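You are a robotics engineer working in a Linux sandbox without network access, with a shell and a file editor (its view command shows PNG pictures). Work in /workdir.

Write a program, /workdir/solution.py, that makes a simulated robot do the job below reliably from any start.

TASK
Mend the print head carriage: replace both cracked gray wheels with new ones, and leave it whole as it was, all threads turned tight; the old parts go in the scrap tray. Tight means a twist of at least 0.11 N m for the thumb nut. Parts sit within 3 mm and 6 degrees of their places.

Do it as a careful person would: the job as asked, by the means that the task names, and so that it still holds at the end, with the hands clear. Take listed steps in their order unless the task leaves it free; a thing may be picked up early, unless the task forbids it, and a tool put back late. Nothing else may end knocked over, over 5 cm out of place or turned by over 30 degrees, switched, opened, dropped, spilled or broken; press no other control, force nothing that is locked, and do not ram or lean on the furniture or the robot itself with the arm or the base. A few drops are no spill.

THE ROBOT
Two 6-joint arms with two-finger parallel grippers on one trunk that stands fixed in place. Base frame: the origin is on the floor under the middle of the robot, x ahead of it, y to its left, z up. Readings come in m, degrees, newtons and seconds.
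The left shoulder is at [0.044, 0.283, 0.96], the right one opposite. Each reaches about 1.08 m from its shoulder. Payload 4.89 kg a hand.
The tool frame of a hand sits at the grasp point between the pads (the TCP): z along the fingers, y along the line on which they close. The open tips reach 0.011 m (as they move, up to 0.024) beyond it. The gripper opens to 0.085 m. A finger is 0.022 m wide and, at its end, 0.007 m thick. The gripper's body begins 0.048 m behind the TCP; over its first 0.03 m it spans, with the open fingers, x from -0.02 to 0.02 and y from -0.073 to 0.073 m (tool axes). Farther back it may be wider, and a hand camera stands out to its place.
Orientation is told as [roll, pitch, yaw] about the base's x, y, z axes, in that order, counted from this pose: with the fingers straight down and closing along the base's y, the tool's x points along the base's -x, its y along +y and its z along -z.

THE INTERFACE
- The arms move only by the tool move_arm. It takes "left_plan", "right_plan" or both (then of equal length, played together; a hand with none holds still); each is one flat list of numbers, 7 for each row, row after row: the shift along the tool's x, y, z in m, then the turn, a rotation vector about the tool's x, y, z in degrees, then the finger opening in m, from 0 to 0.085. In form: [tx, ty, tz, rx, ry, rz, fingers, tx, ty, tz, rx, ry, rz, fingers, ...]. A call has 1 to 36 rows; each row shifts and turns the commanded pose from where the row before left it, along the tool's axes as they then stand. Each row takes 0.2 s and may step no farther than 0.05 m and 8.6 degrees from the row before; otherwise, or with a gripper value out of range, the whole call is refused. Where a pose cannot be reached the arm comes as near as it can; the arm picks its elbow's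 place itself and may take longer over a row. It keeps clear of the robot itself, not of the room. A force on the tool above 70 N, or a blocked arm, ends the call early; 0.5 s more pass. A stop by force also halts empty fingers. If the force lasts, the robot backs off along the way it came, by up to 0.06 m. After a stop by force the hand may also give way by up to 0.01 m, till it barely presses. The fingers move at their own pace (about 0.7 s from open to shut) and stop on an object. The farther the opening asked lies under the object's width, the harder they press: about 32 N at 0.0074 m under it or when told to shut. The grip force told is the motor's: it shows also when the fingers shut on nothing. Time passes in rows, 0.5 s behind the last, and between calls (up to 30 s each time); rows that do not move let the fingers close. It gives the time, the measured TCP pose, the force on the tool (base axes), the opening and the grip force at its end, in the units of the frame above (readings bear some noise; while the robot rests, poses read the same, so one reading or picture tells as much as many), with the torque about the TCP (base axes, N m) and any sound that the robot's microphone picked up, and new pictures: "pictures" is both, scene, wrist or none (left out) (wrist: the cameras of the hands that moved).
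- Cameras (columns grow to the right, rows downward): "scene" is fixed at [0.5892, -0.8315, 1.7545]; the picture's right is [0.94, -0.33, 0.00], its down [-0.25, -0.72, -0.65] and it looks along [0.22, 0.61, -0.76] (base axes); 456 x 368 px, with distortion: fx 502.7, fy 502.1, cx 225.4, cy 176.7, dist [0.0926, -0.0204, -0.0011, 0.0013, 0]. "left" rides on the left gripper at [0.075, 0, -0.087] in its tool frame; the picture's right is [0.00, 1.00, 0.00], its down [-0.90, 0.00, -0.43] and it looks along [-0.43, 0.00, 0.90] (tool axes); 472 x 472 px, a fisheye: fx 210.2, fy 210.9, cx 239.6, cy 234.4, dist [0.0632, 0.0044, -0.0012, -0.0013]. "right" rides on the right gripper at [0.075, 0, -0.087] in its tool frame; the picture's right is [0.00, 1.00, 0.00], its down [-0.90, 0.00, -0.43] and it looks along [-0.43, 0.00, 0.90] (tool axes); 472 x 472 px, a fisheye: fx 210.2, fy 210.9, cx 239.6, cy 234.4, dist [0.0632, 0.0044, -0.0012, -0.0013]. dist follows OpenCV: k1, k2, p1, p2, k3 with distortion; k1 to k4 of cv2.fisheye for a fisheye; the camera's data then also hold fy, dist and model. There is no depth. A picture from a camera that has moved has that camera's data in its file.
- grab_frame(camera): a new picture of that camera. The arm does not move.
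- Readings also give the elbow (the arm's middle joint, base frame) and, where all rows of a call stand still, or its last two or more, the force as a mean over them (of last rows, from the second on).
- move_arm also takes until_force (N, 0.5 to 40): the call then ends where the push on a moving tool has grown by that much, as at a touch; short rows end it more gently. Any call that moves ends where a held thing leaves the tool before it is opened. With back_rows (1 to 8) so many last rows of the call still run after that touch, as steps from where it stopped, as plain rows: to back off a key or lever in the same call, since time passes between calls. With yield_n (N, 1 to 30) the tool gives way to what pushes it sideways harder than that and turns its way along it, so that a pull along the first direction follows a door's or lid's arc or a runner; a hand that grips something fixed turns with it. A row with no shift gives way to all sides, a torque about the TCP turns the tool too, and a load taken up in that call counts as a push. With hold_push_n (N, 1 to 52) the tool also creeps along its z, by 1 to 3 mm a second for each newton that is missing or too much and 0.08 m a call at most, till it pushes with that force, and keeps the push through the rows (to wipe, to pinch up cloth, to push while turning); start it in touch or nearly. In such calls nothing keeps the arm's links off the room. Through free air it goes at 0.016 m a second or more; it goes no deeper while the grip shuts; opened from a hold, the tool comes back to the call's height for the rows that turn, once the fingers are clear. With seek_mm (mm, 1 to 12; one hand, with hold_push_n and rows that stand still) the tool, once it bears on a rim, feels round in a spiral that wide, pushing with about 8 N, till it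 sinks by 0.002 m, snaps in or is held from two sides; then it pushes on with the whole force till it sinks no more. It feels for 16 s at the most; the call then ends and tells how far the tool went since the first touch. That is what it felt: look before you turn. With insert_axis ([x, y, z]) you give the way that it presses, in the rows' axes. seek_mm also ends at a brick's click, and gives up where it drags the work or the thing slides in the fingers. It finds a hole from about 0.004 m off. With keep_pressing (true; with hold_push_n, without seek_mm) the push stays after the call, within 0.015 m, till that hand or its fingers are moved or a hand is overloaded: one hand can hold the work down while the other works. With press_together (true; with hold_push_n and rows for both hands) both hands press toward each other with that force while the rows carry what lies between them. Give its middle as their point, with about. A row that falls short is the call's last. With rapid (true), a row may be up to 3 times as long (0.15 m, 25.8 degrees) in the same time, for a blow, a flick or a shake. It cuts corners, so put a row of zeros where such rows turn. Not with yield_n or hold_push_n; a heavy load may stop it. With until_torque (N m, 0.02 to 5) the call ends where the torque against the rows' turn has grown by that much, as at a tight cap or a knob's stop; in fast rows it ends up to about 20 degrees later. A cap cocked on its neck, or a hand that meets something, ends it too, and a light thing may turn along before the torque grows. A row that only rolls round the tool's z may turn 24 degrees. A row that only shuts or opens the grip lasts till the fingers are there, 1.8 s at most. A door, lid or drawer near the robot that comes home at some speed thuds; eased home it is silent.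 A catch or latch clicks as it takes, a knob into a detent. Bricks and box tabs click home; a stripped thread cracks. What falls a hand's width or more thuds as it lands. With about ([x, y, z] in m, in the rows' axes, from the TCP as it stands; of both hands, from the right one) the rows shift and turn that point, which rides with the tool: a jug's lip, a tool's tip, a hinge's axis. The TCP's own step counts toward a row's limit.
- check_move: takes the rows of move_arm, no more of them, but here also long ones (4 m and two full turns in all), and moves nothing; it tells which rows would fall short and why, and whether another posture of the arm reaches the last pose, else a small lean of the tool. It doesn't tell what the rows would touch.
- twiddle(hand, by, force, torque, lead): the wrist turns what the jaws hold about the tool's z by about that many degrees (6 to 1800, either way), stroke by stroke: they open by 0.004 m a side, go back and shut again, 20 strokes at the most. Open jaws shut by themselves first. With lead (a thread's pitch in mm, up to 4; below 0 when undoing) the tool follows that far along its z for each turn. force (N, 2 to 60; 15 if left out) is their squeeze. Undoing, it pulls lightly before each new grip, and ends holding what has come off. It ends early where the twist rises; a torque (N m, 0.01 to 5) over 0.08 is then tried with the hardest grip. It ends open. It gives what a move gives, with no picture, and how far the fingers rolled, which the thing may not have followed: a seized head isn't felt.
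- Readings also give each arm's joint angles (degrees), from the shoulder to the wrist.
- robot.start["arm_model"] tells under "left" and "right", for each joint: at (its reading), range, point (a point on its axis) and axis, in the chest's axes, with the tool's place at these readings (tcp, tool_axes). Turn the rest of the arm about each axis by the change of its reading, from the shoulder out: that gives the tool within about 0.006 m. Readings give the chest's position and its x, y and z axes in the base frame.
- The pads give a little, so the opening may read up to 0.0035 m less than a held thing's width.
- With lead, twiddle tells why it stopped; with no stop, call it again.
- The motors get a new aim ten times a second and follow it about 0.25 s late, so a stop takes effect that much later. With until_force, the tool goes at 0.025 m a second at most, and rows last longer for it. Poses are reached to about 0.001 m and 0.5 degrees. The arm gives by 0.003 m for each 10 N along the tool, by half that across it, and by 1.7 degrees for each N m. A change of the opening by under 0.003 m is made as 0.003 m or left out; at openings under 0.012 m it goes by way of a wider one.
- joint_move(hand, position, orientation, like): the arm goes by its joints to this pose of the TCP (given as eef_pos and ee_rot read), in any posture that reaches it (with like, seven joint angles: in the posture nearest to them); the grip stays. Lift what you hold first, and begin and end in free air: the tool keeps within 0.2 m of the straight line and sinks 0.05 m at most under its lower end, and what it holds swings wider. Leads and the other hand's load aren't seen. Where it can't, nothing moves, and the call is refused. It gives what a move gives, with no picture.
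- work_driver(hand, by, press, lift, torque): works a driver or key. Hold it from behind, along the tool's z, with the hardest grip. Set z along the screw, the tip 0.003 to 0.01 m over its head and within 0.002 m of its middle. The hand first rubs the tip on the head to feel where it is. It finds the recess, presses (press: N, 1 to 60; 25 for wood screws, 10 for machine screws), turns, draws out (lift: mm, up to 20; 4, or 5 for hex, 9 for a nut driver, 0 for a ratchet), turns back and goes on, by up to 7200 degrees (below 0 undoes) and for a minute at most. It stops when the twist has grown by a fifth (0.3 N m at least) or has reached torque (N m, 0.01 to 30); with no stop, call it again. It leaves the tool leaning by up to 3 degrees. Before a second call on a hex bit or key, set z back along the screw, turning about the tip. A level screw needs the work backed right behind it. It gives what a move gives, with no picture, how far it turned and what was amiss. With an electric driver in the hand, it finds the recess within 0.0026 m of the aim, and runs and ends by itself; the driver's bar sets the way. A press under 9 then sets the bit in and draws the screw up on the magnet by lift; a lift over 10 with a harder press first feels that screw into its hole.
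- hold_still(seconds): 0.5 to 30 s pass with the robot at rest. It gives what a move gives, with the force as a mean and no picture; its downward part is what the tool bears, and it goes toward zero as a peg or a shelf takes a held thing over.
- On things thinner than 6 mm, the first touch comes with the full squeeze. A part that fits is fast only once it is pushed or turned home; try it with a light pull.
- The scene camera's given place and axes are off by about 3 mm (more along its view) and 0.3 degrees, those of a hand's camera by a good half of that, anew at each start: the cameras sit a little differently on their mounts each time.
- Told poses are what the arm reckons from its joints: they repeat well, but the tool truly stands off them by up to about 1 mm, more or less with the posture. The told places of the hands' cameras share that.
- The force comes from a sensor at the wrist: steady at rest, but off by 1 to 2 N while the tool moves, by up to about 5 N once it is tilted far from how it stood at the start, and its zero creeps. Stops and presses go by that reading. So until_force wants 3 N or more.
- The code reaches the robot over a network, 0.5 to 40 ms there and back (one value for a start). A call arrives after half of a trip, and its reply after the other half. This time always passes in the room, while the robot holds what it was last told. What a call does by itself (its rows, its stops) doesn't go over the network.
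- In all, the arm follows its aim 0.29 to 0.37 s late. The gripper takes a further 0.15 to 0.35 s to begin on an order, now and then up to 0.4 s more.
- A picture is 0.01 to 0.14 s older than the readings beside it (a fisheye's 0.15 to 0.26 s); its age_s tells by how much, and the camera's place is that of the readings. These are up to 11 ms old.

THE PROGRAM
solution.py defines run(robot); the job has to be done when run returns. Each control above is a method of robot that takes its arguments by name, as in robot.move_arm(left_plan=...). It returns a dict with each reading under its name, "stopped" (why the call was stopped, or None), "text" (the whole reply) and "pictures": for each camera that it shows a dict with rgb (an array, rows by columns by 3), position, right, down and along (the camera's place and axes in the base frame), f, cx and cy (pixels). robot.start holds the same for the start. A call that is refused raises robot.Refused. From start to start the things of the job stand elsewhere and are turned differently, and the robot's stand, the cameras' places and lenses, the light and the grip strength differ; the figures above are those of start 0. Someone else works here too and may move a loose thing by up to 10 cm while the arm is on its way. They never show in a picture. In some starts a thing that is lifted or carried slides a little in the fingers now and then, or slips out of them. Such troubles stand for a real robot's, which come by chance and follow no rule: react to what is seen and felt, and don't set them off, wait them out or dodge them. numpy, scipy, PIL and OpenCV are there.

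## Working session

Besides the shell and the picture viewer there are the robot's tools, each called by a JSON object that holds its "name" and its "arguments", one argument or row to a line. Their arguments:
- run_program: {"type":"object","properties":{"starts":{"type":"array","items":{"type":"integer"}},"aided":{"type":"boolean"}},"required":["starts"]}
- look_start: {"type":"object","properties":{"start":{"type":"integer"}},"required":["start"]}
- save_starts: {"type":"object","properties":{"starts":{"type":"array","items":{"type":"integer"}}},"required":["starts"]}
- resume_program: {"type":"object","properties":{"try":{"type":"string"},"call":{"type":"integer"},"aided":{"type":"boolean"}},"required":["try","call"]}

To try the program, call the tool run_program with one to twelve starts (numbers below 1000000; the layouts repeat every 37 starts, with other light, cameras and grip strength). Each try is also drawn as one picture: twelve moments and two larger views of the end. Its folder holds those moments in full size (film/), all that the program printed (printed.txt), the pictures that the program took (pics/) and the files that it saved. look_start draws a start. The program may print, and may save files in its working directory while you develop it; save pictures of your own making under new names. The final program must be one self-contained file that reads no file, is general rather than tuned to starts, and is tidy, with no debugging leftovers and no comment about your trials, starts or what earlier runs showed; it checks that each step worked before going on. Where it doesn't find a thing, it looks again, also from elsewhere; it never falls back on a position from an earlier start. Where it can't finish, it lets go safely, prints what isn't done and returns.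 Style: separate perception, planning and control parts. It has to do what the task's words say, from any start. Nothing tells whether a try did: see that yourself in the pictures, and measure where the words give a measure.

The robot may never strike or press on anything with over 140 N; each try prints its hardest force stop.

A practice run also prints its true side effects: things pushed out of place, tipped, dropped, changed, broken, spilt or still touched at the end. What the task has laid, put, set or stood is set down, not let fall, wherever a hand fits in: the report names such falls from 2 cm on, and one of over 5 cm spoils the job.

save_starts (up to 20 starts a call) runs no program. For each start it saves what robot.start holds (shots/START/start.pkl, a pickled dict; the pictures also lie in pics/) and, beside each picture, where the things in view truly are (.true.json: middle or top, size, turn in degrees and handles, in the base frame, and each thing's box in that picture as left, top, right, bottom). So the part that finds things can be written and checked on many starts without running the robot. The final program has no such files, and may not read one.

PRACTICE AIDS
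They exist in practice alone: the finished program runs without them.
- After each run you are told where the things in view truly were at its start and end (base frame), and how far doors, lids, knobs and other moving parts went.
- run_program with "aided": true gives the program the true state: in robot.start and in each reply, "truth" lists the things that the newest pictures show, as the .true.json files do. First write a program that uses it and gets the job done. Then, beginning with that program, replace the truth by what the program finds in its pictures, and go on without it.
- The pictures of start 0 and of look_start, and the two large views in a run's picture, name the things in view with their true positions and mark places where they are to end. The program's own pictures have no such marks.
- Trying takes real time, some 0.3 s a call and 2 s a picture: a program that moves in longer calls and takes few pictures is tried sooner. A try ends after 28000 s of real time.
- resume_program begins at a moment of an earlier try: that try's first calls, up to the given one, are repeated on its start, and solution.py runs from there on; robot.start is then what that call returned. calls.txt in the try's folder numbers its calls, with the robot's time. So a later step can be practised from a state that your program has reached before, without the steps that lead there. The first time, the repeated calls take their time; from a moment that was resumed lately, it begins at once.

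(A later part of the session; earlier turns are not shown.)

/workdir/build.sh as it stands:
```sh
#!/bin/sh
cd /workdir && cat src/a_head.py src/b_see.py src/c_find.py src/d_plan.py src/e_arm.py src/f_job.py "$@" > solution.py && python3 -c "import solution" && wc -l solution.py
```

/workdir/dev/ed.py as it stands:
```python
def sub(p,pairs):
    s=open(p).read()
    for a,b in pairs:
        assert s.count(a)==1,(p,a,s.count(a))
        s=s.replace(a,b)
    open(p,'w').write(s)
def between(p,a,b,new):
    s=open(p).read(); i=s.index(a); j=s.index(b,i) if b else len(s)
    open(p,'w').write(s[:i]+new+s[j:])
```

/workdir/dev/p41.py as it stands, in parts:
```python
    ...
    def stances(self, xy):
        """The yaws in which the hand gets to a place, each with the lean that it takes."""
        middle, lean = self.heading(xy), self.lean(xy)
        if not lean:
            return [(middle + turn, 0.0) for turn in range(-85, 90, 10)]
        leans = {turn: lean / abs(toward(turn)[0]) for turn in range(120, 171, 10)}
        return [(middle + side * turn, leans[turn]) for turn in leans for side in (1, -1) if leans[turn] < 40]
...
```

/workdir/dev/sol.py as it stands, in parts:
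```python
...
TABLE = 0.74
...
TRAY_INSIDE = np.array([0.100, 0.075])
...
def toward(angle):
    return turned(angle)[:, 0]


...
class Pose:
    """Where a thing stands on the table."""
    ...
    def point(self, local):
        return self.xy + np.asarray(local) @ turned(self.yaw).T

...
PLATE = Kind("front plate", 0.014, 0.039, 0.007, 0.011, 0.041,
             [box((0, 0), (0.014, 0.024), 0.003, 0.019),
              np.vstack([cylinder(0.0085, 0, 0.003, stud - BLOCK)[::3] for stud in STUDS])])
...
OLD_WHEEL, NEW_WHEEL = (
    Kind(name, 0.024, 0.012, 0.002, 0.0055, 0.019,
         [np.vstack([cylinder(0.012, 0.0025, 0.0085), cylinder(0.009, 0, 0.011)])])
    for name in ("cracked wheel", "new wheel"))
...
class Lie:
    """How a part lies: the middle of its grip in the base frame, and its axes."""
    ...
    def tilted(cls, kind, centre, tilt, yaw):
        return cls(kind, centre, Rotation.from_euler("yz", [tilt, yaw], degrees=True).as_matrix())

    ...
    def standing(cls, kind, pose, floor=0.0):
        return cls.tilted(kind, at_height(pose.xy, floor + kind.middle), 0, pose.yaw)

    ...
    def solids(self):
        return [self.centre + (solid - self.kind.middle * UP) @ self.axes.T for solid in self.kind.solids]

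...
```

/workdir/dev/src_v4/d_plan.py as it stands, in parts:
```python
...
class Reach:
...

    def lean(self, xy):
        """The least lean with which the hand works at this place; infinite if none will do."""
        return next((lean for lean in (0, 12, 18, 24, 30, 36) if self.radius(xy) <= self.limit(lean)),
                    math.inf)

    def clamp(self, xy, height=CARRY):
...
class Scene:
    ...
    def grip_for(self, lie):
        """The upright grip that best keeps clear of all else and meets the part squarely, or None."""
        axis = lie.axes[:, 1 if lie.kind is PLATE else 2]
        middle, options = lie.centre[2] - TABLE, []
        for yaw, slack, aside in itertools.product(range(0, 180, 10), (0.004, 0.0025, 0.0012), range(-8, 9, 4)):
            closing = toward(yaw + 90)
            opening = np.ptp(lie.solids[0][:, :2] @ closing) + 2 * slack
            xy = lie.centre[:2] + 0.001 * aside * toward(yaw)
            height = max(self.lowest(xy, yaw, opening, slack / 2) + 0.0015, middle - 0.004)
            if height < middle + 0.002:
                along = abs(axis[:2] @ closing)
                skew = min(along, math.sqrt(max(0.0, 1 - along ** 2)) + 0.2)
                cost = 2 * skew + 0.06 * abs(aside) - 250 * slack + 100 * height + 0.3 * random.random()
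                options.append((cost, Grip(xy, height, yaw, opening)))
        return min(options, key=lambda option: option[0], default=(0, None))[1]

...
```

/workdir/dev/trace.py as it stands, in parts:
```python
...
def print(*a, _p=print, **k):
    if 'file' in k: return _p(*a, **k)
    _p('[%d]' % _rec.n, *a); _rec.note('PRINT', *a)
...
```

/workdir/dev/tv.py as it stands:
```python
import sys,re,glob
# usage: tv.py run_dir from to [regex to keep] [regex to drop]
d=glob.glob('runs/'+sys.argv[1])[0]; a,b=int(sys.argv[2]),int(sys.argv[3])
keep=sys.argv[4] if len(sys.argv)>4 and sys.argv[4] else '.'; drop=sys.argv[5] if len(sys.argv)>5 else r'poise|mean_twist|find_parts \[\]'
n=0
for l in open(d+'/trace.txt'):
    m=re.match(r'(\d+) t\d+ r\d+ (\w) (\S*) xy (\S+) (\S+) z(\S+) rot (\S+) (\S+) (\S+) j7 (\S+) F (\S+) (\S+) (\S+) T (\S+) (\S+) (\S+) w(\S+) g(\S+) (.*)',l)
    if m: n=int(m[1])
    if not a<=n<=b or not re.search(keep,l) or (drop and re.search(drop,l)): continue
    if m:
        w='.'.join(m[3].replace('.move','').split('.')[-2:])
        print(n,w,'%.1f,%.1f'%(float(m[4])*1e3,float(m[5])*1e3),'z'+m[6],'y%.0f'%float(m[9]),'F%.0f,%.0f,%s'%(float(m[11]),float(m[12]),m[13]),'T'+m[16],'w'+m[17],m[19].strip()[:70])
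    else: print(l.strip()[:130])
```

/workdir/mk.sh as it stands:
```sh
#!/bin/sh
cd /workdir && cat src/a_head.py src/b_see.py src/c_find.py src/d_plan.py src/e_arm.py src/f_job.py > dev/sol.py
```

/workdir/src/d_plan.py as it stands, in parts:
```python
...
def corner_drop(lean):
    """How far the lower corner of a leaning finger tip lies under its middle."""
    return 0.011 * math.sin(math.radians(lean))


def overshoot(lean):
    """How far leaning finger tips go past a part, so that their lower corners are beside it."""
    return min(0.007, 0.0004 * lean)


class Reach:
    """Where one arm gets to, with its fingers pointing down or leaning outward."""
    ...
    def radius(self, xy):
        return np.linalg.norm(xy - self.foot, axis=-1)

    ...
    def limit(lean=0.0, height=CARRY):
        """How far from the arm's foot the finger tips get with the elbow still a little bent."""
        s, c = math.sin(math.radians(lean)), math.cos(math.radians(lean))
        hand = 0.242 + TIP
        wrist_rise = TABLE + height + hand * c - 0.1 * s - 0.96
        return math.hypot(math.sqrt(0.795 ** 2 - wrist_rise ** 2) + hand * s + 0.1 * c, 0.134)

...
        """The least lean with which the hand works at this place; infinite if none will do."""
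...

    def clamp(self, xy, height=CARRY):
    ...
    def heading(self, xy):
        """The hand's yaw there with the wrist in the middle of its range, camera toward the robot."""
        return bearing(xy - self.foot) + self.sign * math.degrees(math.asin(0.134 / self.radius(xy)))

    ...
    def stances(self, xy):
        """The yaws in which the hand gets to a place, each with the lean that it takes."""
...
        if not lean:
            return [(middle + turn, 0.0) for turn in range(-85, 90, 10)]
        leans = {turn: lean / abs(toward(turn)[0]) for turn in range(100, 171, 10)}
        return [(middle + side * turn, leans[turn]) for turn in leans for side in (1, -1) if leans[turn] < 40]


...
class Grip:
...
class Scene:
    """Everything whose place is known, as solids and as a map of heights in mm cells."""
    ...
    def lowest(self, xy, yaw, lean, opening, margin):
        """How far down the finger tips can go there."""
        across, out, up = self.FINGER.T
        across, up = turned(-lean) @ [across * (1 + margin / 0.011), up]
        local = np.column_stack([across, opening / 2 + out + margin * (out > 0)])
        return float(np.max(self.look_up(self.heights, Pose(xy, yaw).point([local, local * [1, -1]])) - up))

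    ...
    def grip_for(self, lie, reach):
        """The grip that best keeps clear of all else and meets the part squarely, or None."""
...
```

{"name": "run_program", "arguments": {
  "starts": [64,6,18,2,9],
  "aided": true
}}

```text
start 64: the program ran to its end; ended at 708 s after 384 calls; force stops 0; side effects: none; picture: runs/027_start64/film.png
truly, at the start (base frame, m): print head carriage middle [0.847, 0.032, 0.769], turned -7.0 degrees; roller wheel middle [0.808, 0.305, 0.745], turned 48.0 degrees; roller wheel middle [0.905, 0.257, 0.745], turned -100.0 degrees; roller wheel middle [0.845, 0.011, 0.764], turned -7.0 degrees; front plate middle [0.847, 0.032, 0.79], turned -7.0 degrees; thumb nut middle [0.821, 0.055, 0.79], turned -7.0 degrees; thumb nut middle [0.877, 0.049, 0.79], turned -7.0 degrees; thumb nut middle [0.845, 0.011, 0.79], turned -7.0 degrees; cracked gray wheel middle [0.821, 0.055, 0.764], turned -7.0 degrees; scrap tray inside top [0.94, -0.09, 0.744], turned -90.0 degrees
truly, at the end (base frame, m): print head carriage middle [0.835, 0.041, 0.769], turned -7.0 degrees; roller wheel middle [0.808, 0.305, 0.745], turned 48.0 degrees; roller wheel middle [0.776, -0.065, 0.745], turned -161.0 degrees; brass spacer middle [0.833, 0.021, 0.754], turned -7.0 degrees; roller wheel middle [0.833, 0.021, 0.764], turned -7.0 degrees; front plate middle [0.835, 0.041, 0.79], turned -6.0 degrees; thumb nut middle [0.809, 0.064, 0.79], turned -7.0 degrees; thumb nut middle [0.865, 0.058, 0.79], turned -7.0 degrees; thumb nut middle [0.832, 0.021, 0.79], turned -7.0 degrees; cracked gray wheel middle [0.809, 0.064, 0.764], turned -6.0 degrees; cracked gray wheel middle [0.865, 0.058, 0.764], turned -6.0 degrees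; scrap tray inside top [0.94, -0.093, 0.744], turned -91.0 degrees
[110] PLACED ('out', 0) [883.7 -70.6] right leans 18 0
[150] READY truth 780.0,-65.0 z5.0 tilt 0
[179] PLACED ('in', 0) [919.7 -92.9] right leans 24 12
[204] Trying again: the fingers missed the new wheel
[239] READY truth 778.0,-70.0 z5.0 tilt 0
[268] PLACED ('out', 1) [929.5 -19.5] right leans 18 18
[312] READY truth 770.0,-71.0 z5.0 tilt 0
[343] PLACED ('in', 1) [948.1 -56.5] right leans 30 18
[382] READY truth 776.0,-65.0 z5.0 tilt 0
[384] The carriage is mended.

start 6: the program ran to its end; ended at 666 s after 381 calls; force stops 0; side effects: none; picture: runs/027_start6/film.png
truly, at the start (base frame, m): print head carriage middle [0.825, 0.055, 0.769], turned -112.0 degrees; brass spacer middle [0.854, 0.073, 0.754], turned -112.0 degrees; roller wheel middle [0.918, 0.336, 0.745], turned 149.0 degrees; brass spacer middle [0.833, 0.021, 0.754], turned -112.0 degrees; roller wheel middle [0.89, 0.214, 0.745], turned -19.0 degrees; aluminum spacer middle [0.833, 0.021, 0.775], turned -112.0 degrees; brass spacer middle [0.806, 0.062, 0.754], turned -112.0 degrees; roller wheel middle [0.806, 0.062, 0.764], turned -112.0 degrees; aluminum spacer middle [0.806, 0.062, 0.775], turned -112.0 degrees; front plate middle [0.824, 0.055, 0.79], turned -112.0 degrees; thumb nut middle [0.854, 0.073, 0.79], turned -112.0 degrees; thumb nut middle [0.833, 0.021, 0.79], turned -112.0 degrees; thumb nut middle [0.806, 0.062, 0.79], turned -112.0 degrees; cracked gray wheel middle [0.854, 0.073, 0.764], turned -112.0 degrees; cracked gray wheel middle [0.833, 0.021, 0.764], turned -112.0 degrees; scrap tray inside top [0.94, -0.14, 0.744], turned -90.0 degrees
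truly, at the end (base frame, m): print head carriage middle [0.824, 0.057, 0.769], turned -113.0 degrees; brass spacer middle [0.853, 0.075, 0.754], turned -113.0 degrees; roller wheel middle [0.918, 0.336, 0.745], turned 149.0 degrees; brass spacer middle [0.832, 0.023, 0.754], turned -113.0 degrees; roller wheel middle [0.947, -0.104, 0.749], turned -86.0 degrees; aluminum spacer middle [0.832, 0.023, 0.775], turned -113.0 degrees; brass spacer middle [0.805, 0.065, 0.754], turned -113.0 degrees; roller wheel middle [0.805, 0.065, 0.764], turned -113.0 degrees; aluminum spacer middle [0.805, 0.065, 0.775], turned -113.0 degrees; front plate middle [0.824, 0.057, 0.79], turned -113.0 degrees; thumb nut middle [0.853, 0.075, 0.79], turned -113.0 degrees; thumb nut middle [0.832, 0.023, 0.79], turned -113.0 degrees; thumb nut middle [0.805, 0.064, 0.79], turned -113.0 degrees; cracked gray wheel middle [0.853, 0.075, 0.764], turned -113.0 degrees; cracked gray wheel middle [0.832, 0.023, 0.764], turned -113.0 degrees; scrap tray inside top [0.941, -0.141, 0.744], turned -90.0 degrees
[101] PLACED ('out', 0) [ 886.6 -134.7] right leans 24 0
[144] READY truth 791.0,-56.0 z5.0 tilt 0
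[175] PLACED ('in', 0) [ 916.6 -132.5] right leans 30 12
[214] READY truth 774.0,-60.0 z5.0 tilt 0
[243] PLACED ('out', 1) [931.5 -70.2] right leans 24 12
[299] READY truth 761.0,-67.0 z5.0 tilt 0
[331] PLACED ('in', 1) [ 944.5 -105.2] right leans 36 12
[339] Trying again: the fingers cannot get at the new wheel
[347] Trying again: the fingers cannot get at the new wheel
[355] Trying again: the fingers cannot get at the new wheel
[363] Trying again: the fingers cannot get at the new wheel
[371] Trying again: the fingers cannot get at the new wheel
[379] Trying again: the fingers cannot get at the new wheel
[381] Not done: wall

start 18: the program ran to its end; ended at 551 s after 325 calls; force stops 0; side effects: none; picture: runs/027_start18/film.png
truly, at the start (base frame, m): print head carriage middle [0.861, 0.169, 0.769], turned -93.0 degrees; roller wheel middle [0.761, 0.346, 0.745], turned 102.0 degrees; roller wheel middle [0.968, 0.211, 0.745], turned 102.0 degrees; roller wheel middle [0.84, 0.17, 0.764], turned -93.0 degrees; front plate middle [0.861, 0.169, 0.79], turned -93.0 degrees; thumb nut middle [0.882, 0.196, 0.79], turned -93.0 degrees; thumb nut middle [0.879, 0.14, 0.79], turned -93.0 degrees; thumb nut middle [0.84, 0.17, 0.79], turned -93.0 degrees; cracked gray wheel middle [0.882, 0.196, 0.764], turned -93.0 degrees; cracked gray wheel middle [0.879, 0.14, 0.764], turned -93.0 degrees; scrap tray inside top [0.89, -0.09, 0.744], turned -90.0 degrees; scrap tray middle [0.89, -0.09, 0.751], turned -90.0 degrees
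truly, at the end (base frame, m): print head carriage middle [0.862, 0.169, 0.769], turned -92.0 degrees; brass spacer middle [0.883, 0.196, 0.754], turned -92.0 degrees; roller wheel middle [0.897, -0.025, 0.745], turned -161.0 degrees; roller wheel middle [0.968, 0.211, 0.745], turned 102.0 degrees; aluminum spacer middle [0.881, 0.14, 0.775], turned -92.0 degrees; brass spacer middle [0.842, 0.17, 0.754], turned -92.0 degrees; roller wheel middle [0.842, 0.17, 0.764], turned -92.0 degrees; front plate middle [0.862, 0.169, 0.79], turned -92.0 degrees; thumb nut middle [0.883, 0.196, 0.79], turned -92.0 degrees; thumb nut middle [0.881, 0.14, 0.79], turned -92.0 degrees; thumb nut middle [0.842, 0.17, 0.79], turned -92.0 degrees; cracked gray wheel middle [0.883, 0.196, 0.764], turned -92.0 degrees; cracked gray wheel middle [0.881, 0.14, 0.764], turned -92.0 degrees; scrap tray inside top [0.89, -0.092, 0.744], turned -90.0 degrees
[114] PLACED ('out', 0) [834.6 -82.9] right leans 12 0
[157] READY truth 728.0,0.0 z5.0 tilt 0
[186] PLACED ('in', 0) [867.6 -76.1] right leans 12 0
[230] READY truth 730.0,0.0 z5.0 tilt 0
[259] PLACED ('out', 1) [872.2 -21.9] right leans 12 12
[281] Trying again: the fingers missed the new wheel
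[291] Trying again: the fingers cannot get at the new wheel
[299] Trying again: the fingers cannot get at the new wheel
[307] Trying again: the fingers cannot get at the new wheel
[315] Trying again: the fingers cannot get at the new wheel
[323] Trying again: the fingers cannot get at the new wheel
[325] Not done: wall; wall

start 2: the program ran to its end; ended at 461 s after 291 calls; force stops 0; side effects: none; picture: runs/027_start2/film.png
truly, at the start (base frame, m): print head carriage middle [0.745, 0.284, 0.769], turned -96.0 degrees; roller wheel middle [0.882, 0.077, 0.745], turned 11.0 degrees; roller wheel middle [0.904, 0.236, 0.745], turned 20.0 degrees; roller wheel middle [0.724, 0.287, 0.764], turned -96.0 degrees; front plate middle [0.744, 0.284, 0.79], turned -96.0 degrees; thumb nut middle [0.767, 0.31, 0.79], turned -96.0 degrees; thumb nut middle [0.761, 0.254, 0.79], turned -96.0 degrees; thumb nut middle [0.724, 0.287, 0.79], turned -96.0 degrees; cracked gray wheel middle [0.767, 0.31, 0.764], turned -96.0 degrees; cracked gray wheel middle [0.761, 0.254, 0.764], turned -96.0 degrees; scrap tray inside top [0.769, 0.095, 0.744], turned 44.0 degrees; scrap tray middle [0.769, 0.095, 0.751], turned 44.0 degrees
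truly, at the end (base frame, m): print head carriage middle [0.745, 0.283, 0.769], turned -96.0 degrees; roller wheel middle [0.826, 0.19, 0.745], turned 178.0 degrees; aluminum spacer middle [0.768, 0.308, 0.775], turned -96.0 degrees; roller wheel middle [0.904, 0.236, 0.745], turned 20.0 degrees; aluminum spacer middle [0.761, 0.253, 0.775], turned -96.0 degrees; roller wheel middle [0.724, 0.285, 0.764], turned -96.0 degrees; front plate middle [0.744, 0.283, 0.79], turned -96.0 degrees; thumb nut middle [0.768, 0.308, 0.79], turned -96.0 degrees; thumb nut middle [0.761, 0.253, 0.79], turned -96.0 degrees; thumb nut middle [0.724, 0.285, 0.79], turned -96.0 degrees; cracked gray wheel middle [0.768, 0.308, 0.764], turned -96.0 degrees; cracked gray wheel middle [0.761, 0.253, 0.764], turned -96.0 degrees; scrap tray inside top [0.769, 0.095, 0.744], turned 44.0 degrees
[89] PLACED ('out', 0) [721.2 126.4] left leans 0 0
[120] READY truth 712.0,164.0 z5.0 tilt 0
[136] PLACED ('in', 0) [759.6 116.1] left leans 0 0
[174] READY truth 824.0,190.0 z5.0 tilt 0
[192] PLACED ('out', 1) [725.4  39.7] left leans 0 0
[230] READY truth 711.0,166.0 z5.0 tilt 0
[250] PLACED ('in', 1) [746.   67.7] left leans 0 0
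[289] READY truth 826.0,190.0 z5.0 tilt 0
[291] The carriage is mended.

start 9: the program ran to its end; ended at 490 s after 306 calls; force stops 0; side effects: none; picture: runs/027_start9/film.png
truly, at the start (base frame, m): print head carriage middle [0.786, 0.245, 0.769], turned -44.0 degrees; brass spacer middle [0.78, 0.279, 0.754], turned -44.0 degrees; roller wheel middle [0.695, 0.081, 0.745], turned -169.0 degrees; aluminum spacer middle [0.78, 0.279, 0.775], turned -44.0 degrees; roller wheel middle [0.773, 0.378, 0.745], turned -26.0 degrees; brass spacer middle [0.772, 0.23, 0.754], turned -44.0 degrees; roller wheel middle [0.772, 0.23, 0.764], turned -44.0 degrees; aluminum spacer middle [0.772, 0.23, 0.775], turned -44.0 degrees; front plate middle [0.786, 0.245, 0.79], turned -44.0 degrees; thumb nut middle [0.78, 0.279, 0.79], turned -44.0 degrees; thumb nut middle [0.82, 0.24, 0.79], turned -44.0 degrees; thumb nut middle [0.772, 0.23, 0.79], turned -44.0 degrees; cracked gray wheel middle [0.78, 0.279, 0.764], turned -44.0 degrees; cracked gray wheel middle [0.82, 0.24, 0.764], turned -44.0 degrees; scrap tray inside top [0.79, -0.09, 0.744], turned -90.0 degrees; scrap tray middle [0.79, -0.09, 0.751], turned -90.0 degrees
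truly, at the end (base frame, m): print head carriage middle [0.786, 0.244, 0.769], turned -45.0 degrees; brass spacer middle [0.78, 0.278, 0.754], turned -45.0 degrees; roller wheel middle [0.81, 0.129, 0.745], turned 82.0 degrees; aluminum spacer middle [0.78, 0.278, 0.775], turned -45.0 degrees; roller wheel middle [0.773, 0.378, 0.745], turned -26.0 degrees; aluminum spacer middle [0.82, 0.239, 0.775], turned -45.0 degrees; brass spacer middle [0.771, 0.229, 0.754], turned -45.0 degrees; roller wheel middle [0.771, 0.229, 0.764], turned -45.0 degrees; aluminum spacer middle [0.771, 0.229, 0.775], turned -45.0 degrees; front plate middle [0.786, 0.244, 0.79], turned -45.0 degrees; thumb nut middle [0.78, 0.278, 0.79], turned -45.0 degrees; thumb nut middle [0.82, 0.239, 0.79], turned -45.0 degrees; thumb nut middle [0.771, 0.23, 0.79], turned -45.0 degrees; cracked gray wheel middle [0.78, 0.278, 0.764], turned -45.0 degrees; cracked gray wheel middle [0.82, 0.238, 0.764], turned -45.0 degrees; scrap tray inside top [0.79, -0.09, 0.744], turned -90.0 degrees
[95] PLACED ('out', 0) [732.3 -80. ] left leans 0 0
[133] READY truth 770.0,125.0 z5.0 tilt 0
[148] PLACED ('in', 0) [ 767.3 -100.9] left leans 0 0
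[198] READY truth 759.0,32.0 z5.0 tilt 0
[215] PLACED ('out', 1) [789.2 -22.5] left leans 0 0
[252] READY truth 810.0,124.0 z5.0 tilt 0
[267] PLACED ('in', 1) [790.5 -56.5] left leans 0 0
[304] READY truth 810.0,129.0 z5.0 tilt 0
[306] The carriage is mended.
```

```bash
cd /workdir; cat > dev/p44.py <<'EOF'
import sys; sys.path.insert(0,'dev')
from ed import *
sub('src/d_plan.py', [
('''    def lean(self, xy):
''', '''    def lean(self, xy, choices=(0, 12, 18, 24, 30, 36)):
'''),
('''        return next((lean for lean in (0, 12, 18, 24, 30, 36) if self.radius(xy) <= self.limit(lean)),
                    math.inf)
''', '''        return next((lean for lean in choices if self.radius(xy) <= self.limit(lean)), math.inf)
'''),
('''        middle, lean = self.heading(xy), self.lean(xy)
''', '''        middle, lean = self.heading(xy), self.lean(xy, range(37))
'''),
('''for turn in range(120, 171, 10)}''', '''for turn in range(100, 171, 10)}'''),
])
EOF
python dev/p44.py; ./mk.sh; cat > dev/h3.py <<'EOF'
import sys; sys.path.insert(0,'dev')
from sol import *
class G:
    def bears(s,xy): return np.ones(xy.shape[:-1],bool)
R=[Reach('left'),Reach('right')]
car=Pose(np.array([0.82,0.2]),0)
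for txy in ((0.94,-0.09),(0.94,-0.14),(0.89,-0.09)):
    tray=Pose(np.array(txy),90); sc=Scene(G(),car,tray,[])
    for name,off,fl in (('out',0.0175,0),('in',-0.0125,0.004)):
        line=''
        for s in ((1,0),(0,1),(-1,0),(0,-1)):
            s=np.array(s,float)
            for t in (-0.02,0,0.02):
                xy=tray.point(s*(TRAY_INSIDE/2+off)+s[::-1]*t); lie=Lie.standing(OLD_WHEEL,Pose(xy),fl)
                arms=sorted(R,key=lambda r:r.lean(xy)); g=[sc.grip_for(lie,r) for r in arms]
                line+='%s/%s '%tuple('--' if x is None else '%2.0f'%x.lean for x in g)
            line+='| '
        print(txy,name,line)
EOF
python dev/h3.py
```

```text
(0.94, -0.09) out --/-- 32/-- 35/-- |  0/20  0/18  1/15 |  6/-- 15/-- --/-- | 24/-- 22/-- 20/-- | 
(0.94, -0.09) in --/-- 38/31 --/-- |  3/28  5/24  6/21 | --/-- 20/-- --/-- | 17/-- 15/-- 14/-- | 
(0.94, -0.14) out 30/-- 22/-- 20/-- |  0/28  0/27  0/24 |  0/-- 17/-- --/-- | 20/-- 18/-- 17/-- | 
(0.94, -0.14) in --/-- --/36 --/-- |  0/36  1/32  3/31 | --/-- 23/-- --/-- | 13/-- 11/-- 10/-- | 
(0.89, -0.09) out 20/-- 20/12 18/ 6 |  0/11  0/ 7  0/ 5 |  0/36  0/--  0/-- | 12/29 11/32  9/35 | 
(0.89, -0.09) in --/--  9/38 --/-- |  0/16  0/15  0/11 | --/--  0/-- --/-- |  6/21  5/24  3/28 | 
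```

```bash
cd /workdir; ./build.sh dev/trace.py dev/x_wall.py
```

```text
1881 solution.py
```

{"name": "run_program", "arguments": {
  "starts": [6,18,23],
  "aided": true
}}

```text
start 6: the program ran to its end; ended at 557 s after 334 calls; force stops 0; side effects: xc scrap was pushed out of place; picture: runs/028_start6/film.png
truly, at the start (base frame, m): print head carriage middle [0.825, 0.055, 0.769], turned -112.0 degrees; brass spacer middle [0.854, 0.073, 0.754], turned -112.0 degrees; roller wheel middle [0.918, 0.336, 0.745], turned 149.0 degrees; brass spacer middle [0.833, 0.021, 0.754], turned -112.0 degrees; roller wheel middle [0.89, 0.214, 0.745], turned -19.0 degrees; aluminum spacer middle [0.833, 0.021, 0.775], turned -112.0 degrees; brass spacer middle [0.806, 0.062, 0.754], turned -112.0 degrees; roller wheel middle [0.806, 0.062, 0.764], turned -112.0 degrees; aluminum spacer middle [0.806, 0.062, 0.775], turned -112.0 degrees; front plate middle [0.824, 0.055, 0.79], turned -112.0 degrees; thumb nut middle [0.854, 0.073, 0.79], turned -112.0 degrees; thumb nut middle [0.833, 0.021, 0.79], turned -112.0 degrees; thumb nut middle [0.806, 0.062, 0.79], turned -112.0 degrees; cracked gray wheel middle [0.854, 0.073, 0.764], turned -112.0 degrees; cracked gray wheel middle [0.833, 0.021, 0.764], turned -112.0 degrees; scrap tray inside top [0.94, -0.14, 0.744], turned -90.0 degrees
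truly, at the end (base frame, m): print head carriage middle [0.824, 0.056, 0.769], turned -113.0 degrees; brass spacer middle [0.853, 0.074, 0.754], turned -113.0 degrees; roller wheel middle [0.918, 0.336, 0.745], turned 149.0 degrees; brass spacer middle [0.832, 0.022, 0.754], turned -113.0 degrees; roller wheel middle [0.777, -0.062, 0.756], turned -177.0 degrees; aluminum spacer middle [0.832, 0.022, 0.775], turned -113.0 degrees; brass spacer middle [0.805, 0.063, 0.754], turned -113.0 degrees; roller wheel middle [0.805, 0.063, 0.764], turned -113.0 degrees; aluminum spacer middle [0.805, 0.063, 0.775], turned -113.0 degrees; front plate middle [0.824, 0.056, 0.79], turned -113.0 degrees; thumb nut middle [0.853, 0.074, 0.79], turned -113.0 degrees; thumb nut middle [0.832, 0.022, 0.79], turned -113.0 degrees; thumb nut middle [0.805, 0.063, 0.79], turned -113.0 degrees; cracked gray wheel middle [0.853, 0.074, 0.764], turned -113.0 degrees; cracked gray wheel middle [0.832, 0.022, 0.764], turned -113.0 degrees; scrap tray inside top [0.786, -0.108, 0.744], turned -87.0 degrees
[107] PLACED ('out', 0) [ 886.6 -149.5] right leans 30 0
[146] READY truth 774.0,-60.0 z5.0 tilt 0
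[177] PLACED ('in', 0) [ 916.6 -127.5] right leans 30 12
[232] Trying again: something is in the way of the new wheel
[254] Trying again: something is in the way of the new wheel
[273] Trying again: something is in the way of the new wheel
[295] Trying again: something is in the way of the new wheel
[311] Trying again: something is in the way of the new wheel
[330] Trying again: something is in the way of the new wheel
[334] Not done: wall; wall; wall

start 18: the program ran to its end; ended at 795 s after 429 calls; force stops 0; side effects: none; picture: runs/028_start18/film.png
truly, at the start (base frame, m): print head carriage middle [0.861, 0.169, 0.769], turned -93.0 degrees; roller wheel middle [0.761, 0.346, 0.745], turned 102.0 degrees; roller wheel middle [0.968, 0.211, 0.745], turned 102.0 degrees; roller wheel middle [0.84, 0.17, 0.764], turned -93.0 degrees; front plate middle [0.861, 0.169, 0.79], turned -93.0 degrees; thumb nut middle [0.882, 0.196, 0.79], turned -93.0 degrees; thumb nut middle [0.879, 0.14, 0.79], turned -93.0 degrees; thumb nut middle [0.84, 0.17, 0.79], turned -93.0 degrees; cracked gray wheel middle [0.882, 0.196, 0.764], turned -93.0 degrees; cracked gray wheel middle [0.879, 0.14, 0.764], turned -93.0 degrees; scrap tray inside top [0.89, -0.09, 0.744], turned -90.0 degrees; scrap tray middle [0.89, -0.09, 0.751], turned -90.0 degrees
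truly, at the end (base frame, m): print head carriage middle [0.862, 0.17, 0.769], turned -92.0 degrees; brass spacer middle [0.883, 0.197, 0.754], turned -92.0 degrees; roller wheel middle [0.913, -0.051, 0.749], turned 43.0 degrees; roller wheel middle [0.968, 0.211, 0.745], turned 102.0 degrees; aluminum spacer middle [0.881, 0.141, 0.775], turned -92.0 degrees; brass spacer middle [0.842, 0.17, 0.754], turned -92.0 degrees; roller wheel middle [0.842, 0.17, 0.764], turned -92.0 degrees; aluminum spacer middle [0.842, 0.17, 0.775], turned -92.0 degrees; front plate middle [0.862, 0.17, 0.79], turned -92.0 degrees; thumb nut middle [0.883, 0.197, 0.79], turned -92.0 degrees; thumb nut middle [0.881, 0.141, 0.79], turned -92.0 degrees; thumb nut middle [0.842, 0.17, 0.79], turned -92.0 degrees; cracked gray wheel middle [0.883, 0.197, 0.764], turned -92.0 degrees; cracked gray wheel middle [0.881, 0.141, 0.764], turned -92.0 degrees; scrap tray inside top [0.89, -0.09, 0.744], turned -90.0 degrees
[106] PLACED ('out', 0) [ 832.6 -104.9] right leans 12 0
[186] READY truth 750.0,27.0 z5.0 tilt 180
[216] PLACED ('in', 0) [865.6 -87.7] right leans 18 0
[260] READY no truth
[289] PLACED ('out', 1) [883.8 -21.9] right leans 12 12
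[332] READY truth 721.0,-8.0 z5.0 tilt 180
[361] PLACED ('in', 1) [903.5 -55.9] right leans 18 12
[373] Trying again: the fingers cannot get at the new wheel
[384] Trying again: the fingers cannot get at the new wheel
[395] Trying again: the fingers cannot get at the new wheel
[406] Trying again: the fingers cannot get at the new wheel
[417] Trying again: the fingers cannot get at the new wheel
[428] Trying again: the fingers cannot get at the new wheel
[429] Not done: wall

start 23: the program ran to its end; ended at 581 s after 332 calls; force stops 0; side effects: none; picture: runs/028_start23/film.png
truly, at the start (base frame, m): print head carriage middle [0.855, 0.17, 0.769], turned -72.0 degrees; brass spacer middle [0.866, 0.203, 0.754], turned -72.0 degrees; roller wheel middle [0.964, 0.39, 0.745], turned 169.0 degrees; aluminum spacer middle [0.866, 0.203, 0.775], turned -72.0 degrees; roller wheel middle [0.977, 0.162, 0.745], turned 77.0 degrees; brass spacer middle [0.835, 0.164, 0.754], turned -72.0 degrees; roller wheel middle [0.835, 0.164, 0.764], turned -72.0 degrees; aluminum spacer middle [0.835, 0.164, 0.775], turned -72.0 degrees; front plate middle [0.855, 0.17, 0.79], turned -72.0 degrees; thumb nut middle [0.866, 0.203, 0.79], turned -72.0 degrees; thumb nut middle [0.882, 0.15, 0.79], turned -72.0 degrees; thumb nut middle [0.835, 0.164, 0.79], turned -72.0 degrees; cracked gray wheel middle [0.866, 0.203, 0.764], turned -72.0 degrees; scrap tray inside top [0.94, -0.14, 0.744], turned -90.0 degrees
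truly, at the end (base frame, m): print head carriage middle [0.854, 0.17, 0.769], turned -74.0 degrees; brass spacer middle [0.865, 0.202, 0.754], turned -74.0 degrees; roller wheel middle [0.951, -0.105, 0.749], turned -140.0 degrees; aluminum spacer middle [0.865, 0.202, 0.775], turned -73.0 degrees; roller wheel middle [0.977, 0.162, 0.745], turned 77.0 degrees; brass spacer middle [0.834, 0.164, 0.754], turned -74.0 degrees; roller wheel middle [0.834, 0.164, 0.764], turned -74.0 degrees; aluminum spacer middle [0.834, 0.164, 0.775], turned -74.0 degrees; front plate middle [0.853, 0.169, 0.79], turned -73.0 degrees; thumb nut middle [0.865, 0.202, 0.79], turned -74.0 degrees; thumb nut middle [0.881, 0.148, 0.79], turned -74.0 degrees; thumb nut middle [0.834, 0.164, 0.79], turned -74.0 degrees; cracked gray wheel middle [0.865, 0.202, 0.764], turned -74.0 degrees; cracked gray wheel middle [0.881, 0.148, 0.764], turned -74.0 degrees; scrap tray inside top [0.94, -0.14, 0.744], turned -90.0 degrees
[99] Trying again: the fingers missed the new wheel
[107] READY truth 743.0,-51.0 z5.0 tilt 0
[136] PLACED ('in', 0) [ 919.5 -146.4] right leans 36 12
[176] READY truth 780.0,1.0 z5.0 tilt 0
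[207] PLACED ('out', 1) [947.2 -70.7] right leans 30 18
[221] Trying again: the fingers missed the new wheel
[250] READY truth 771.0,0.0 z5.0 tilt 0
[282] PLACED ('in', 1) [ 943.7 -104.7] right leans 36 12
[290] Trying again: the fingers cannot get at the new wheel
[298] Trying again: the fingers cannot get at the new wheel
[306] Trying again: the fingers cannot get at the new wheel
[314] Trying again: the fingers cannot get at the new wheel
[322] Trying again: the fingers cannot get at the new wheel
[330] Trying again: the fingers cannot get at the new wheel
[332] Not done: wall
```

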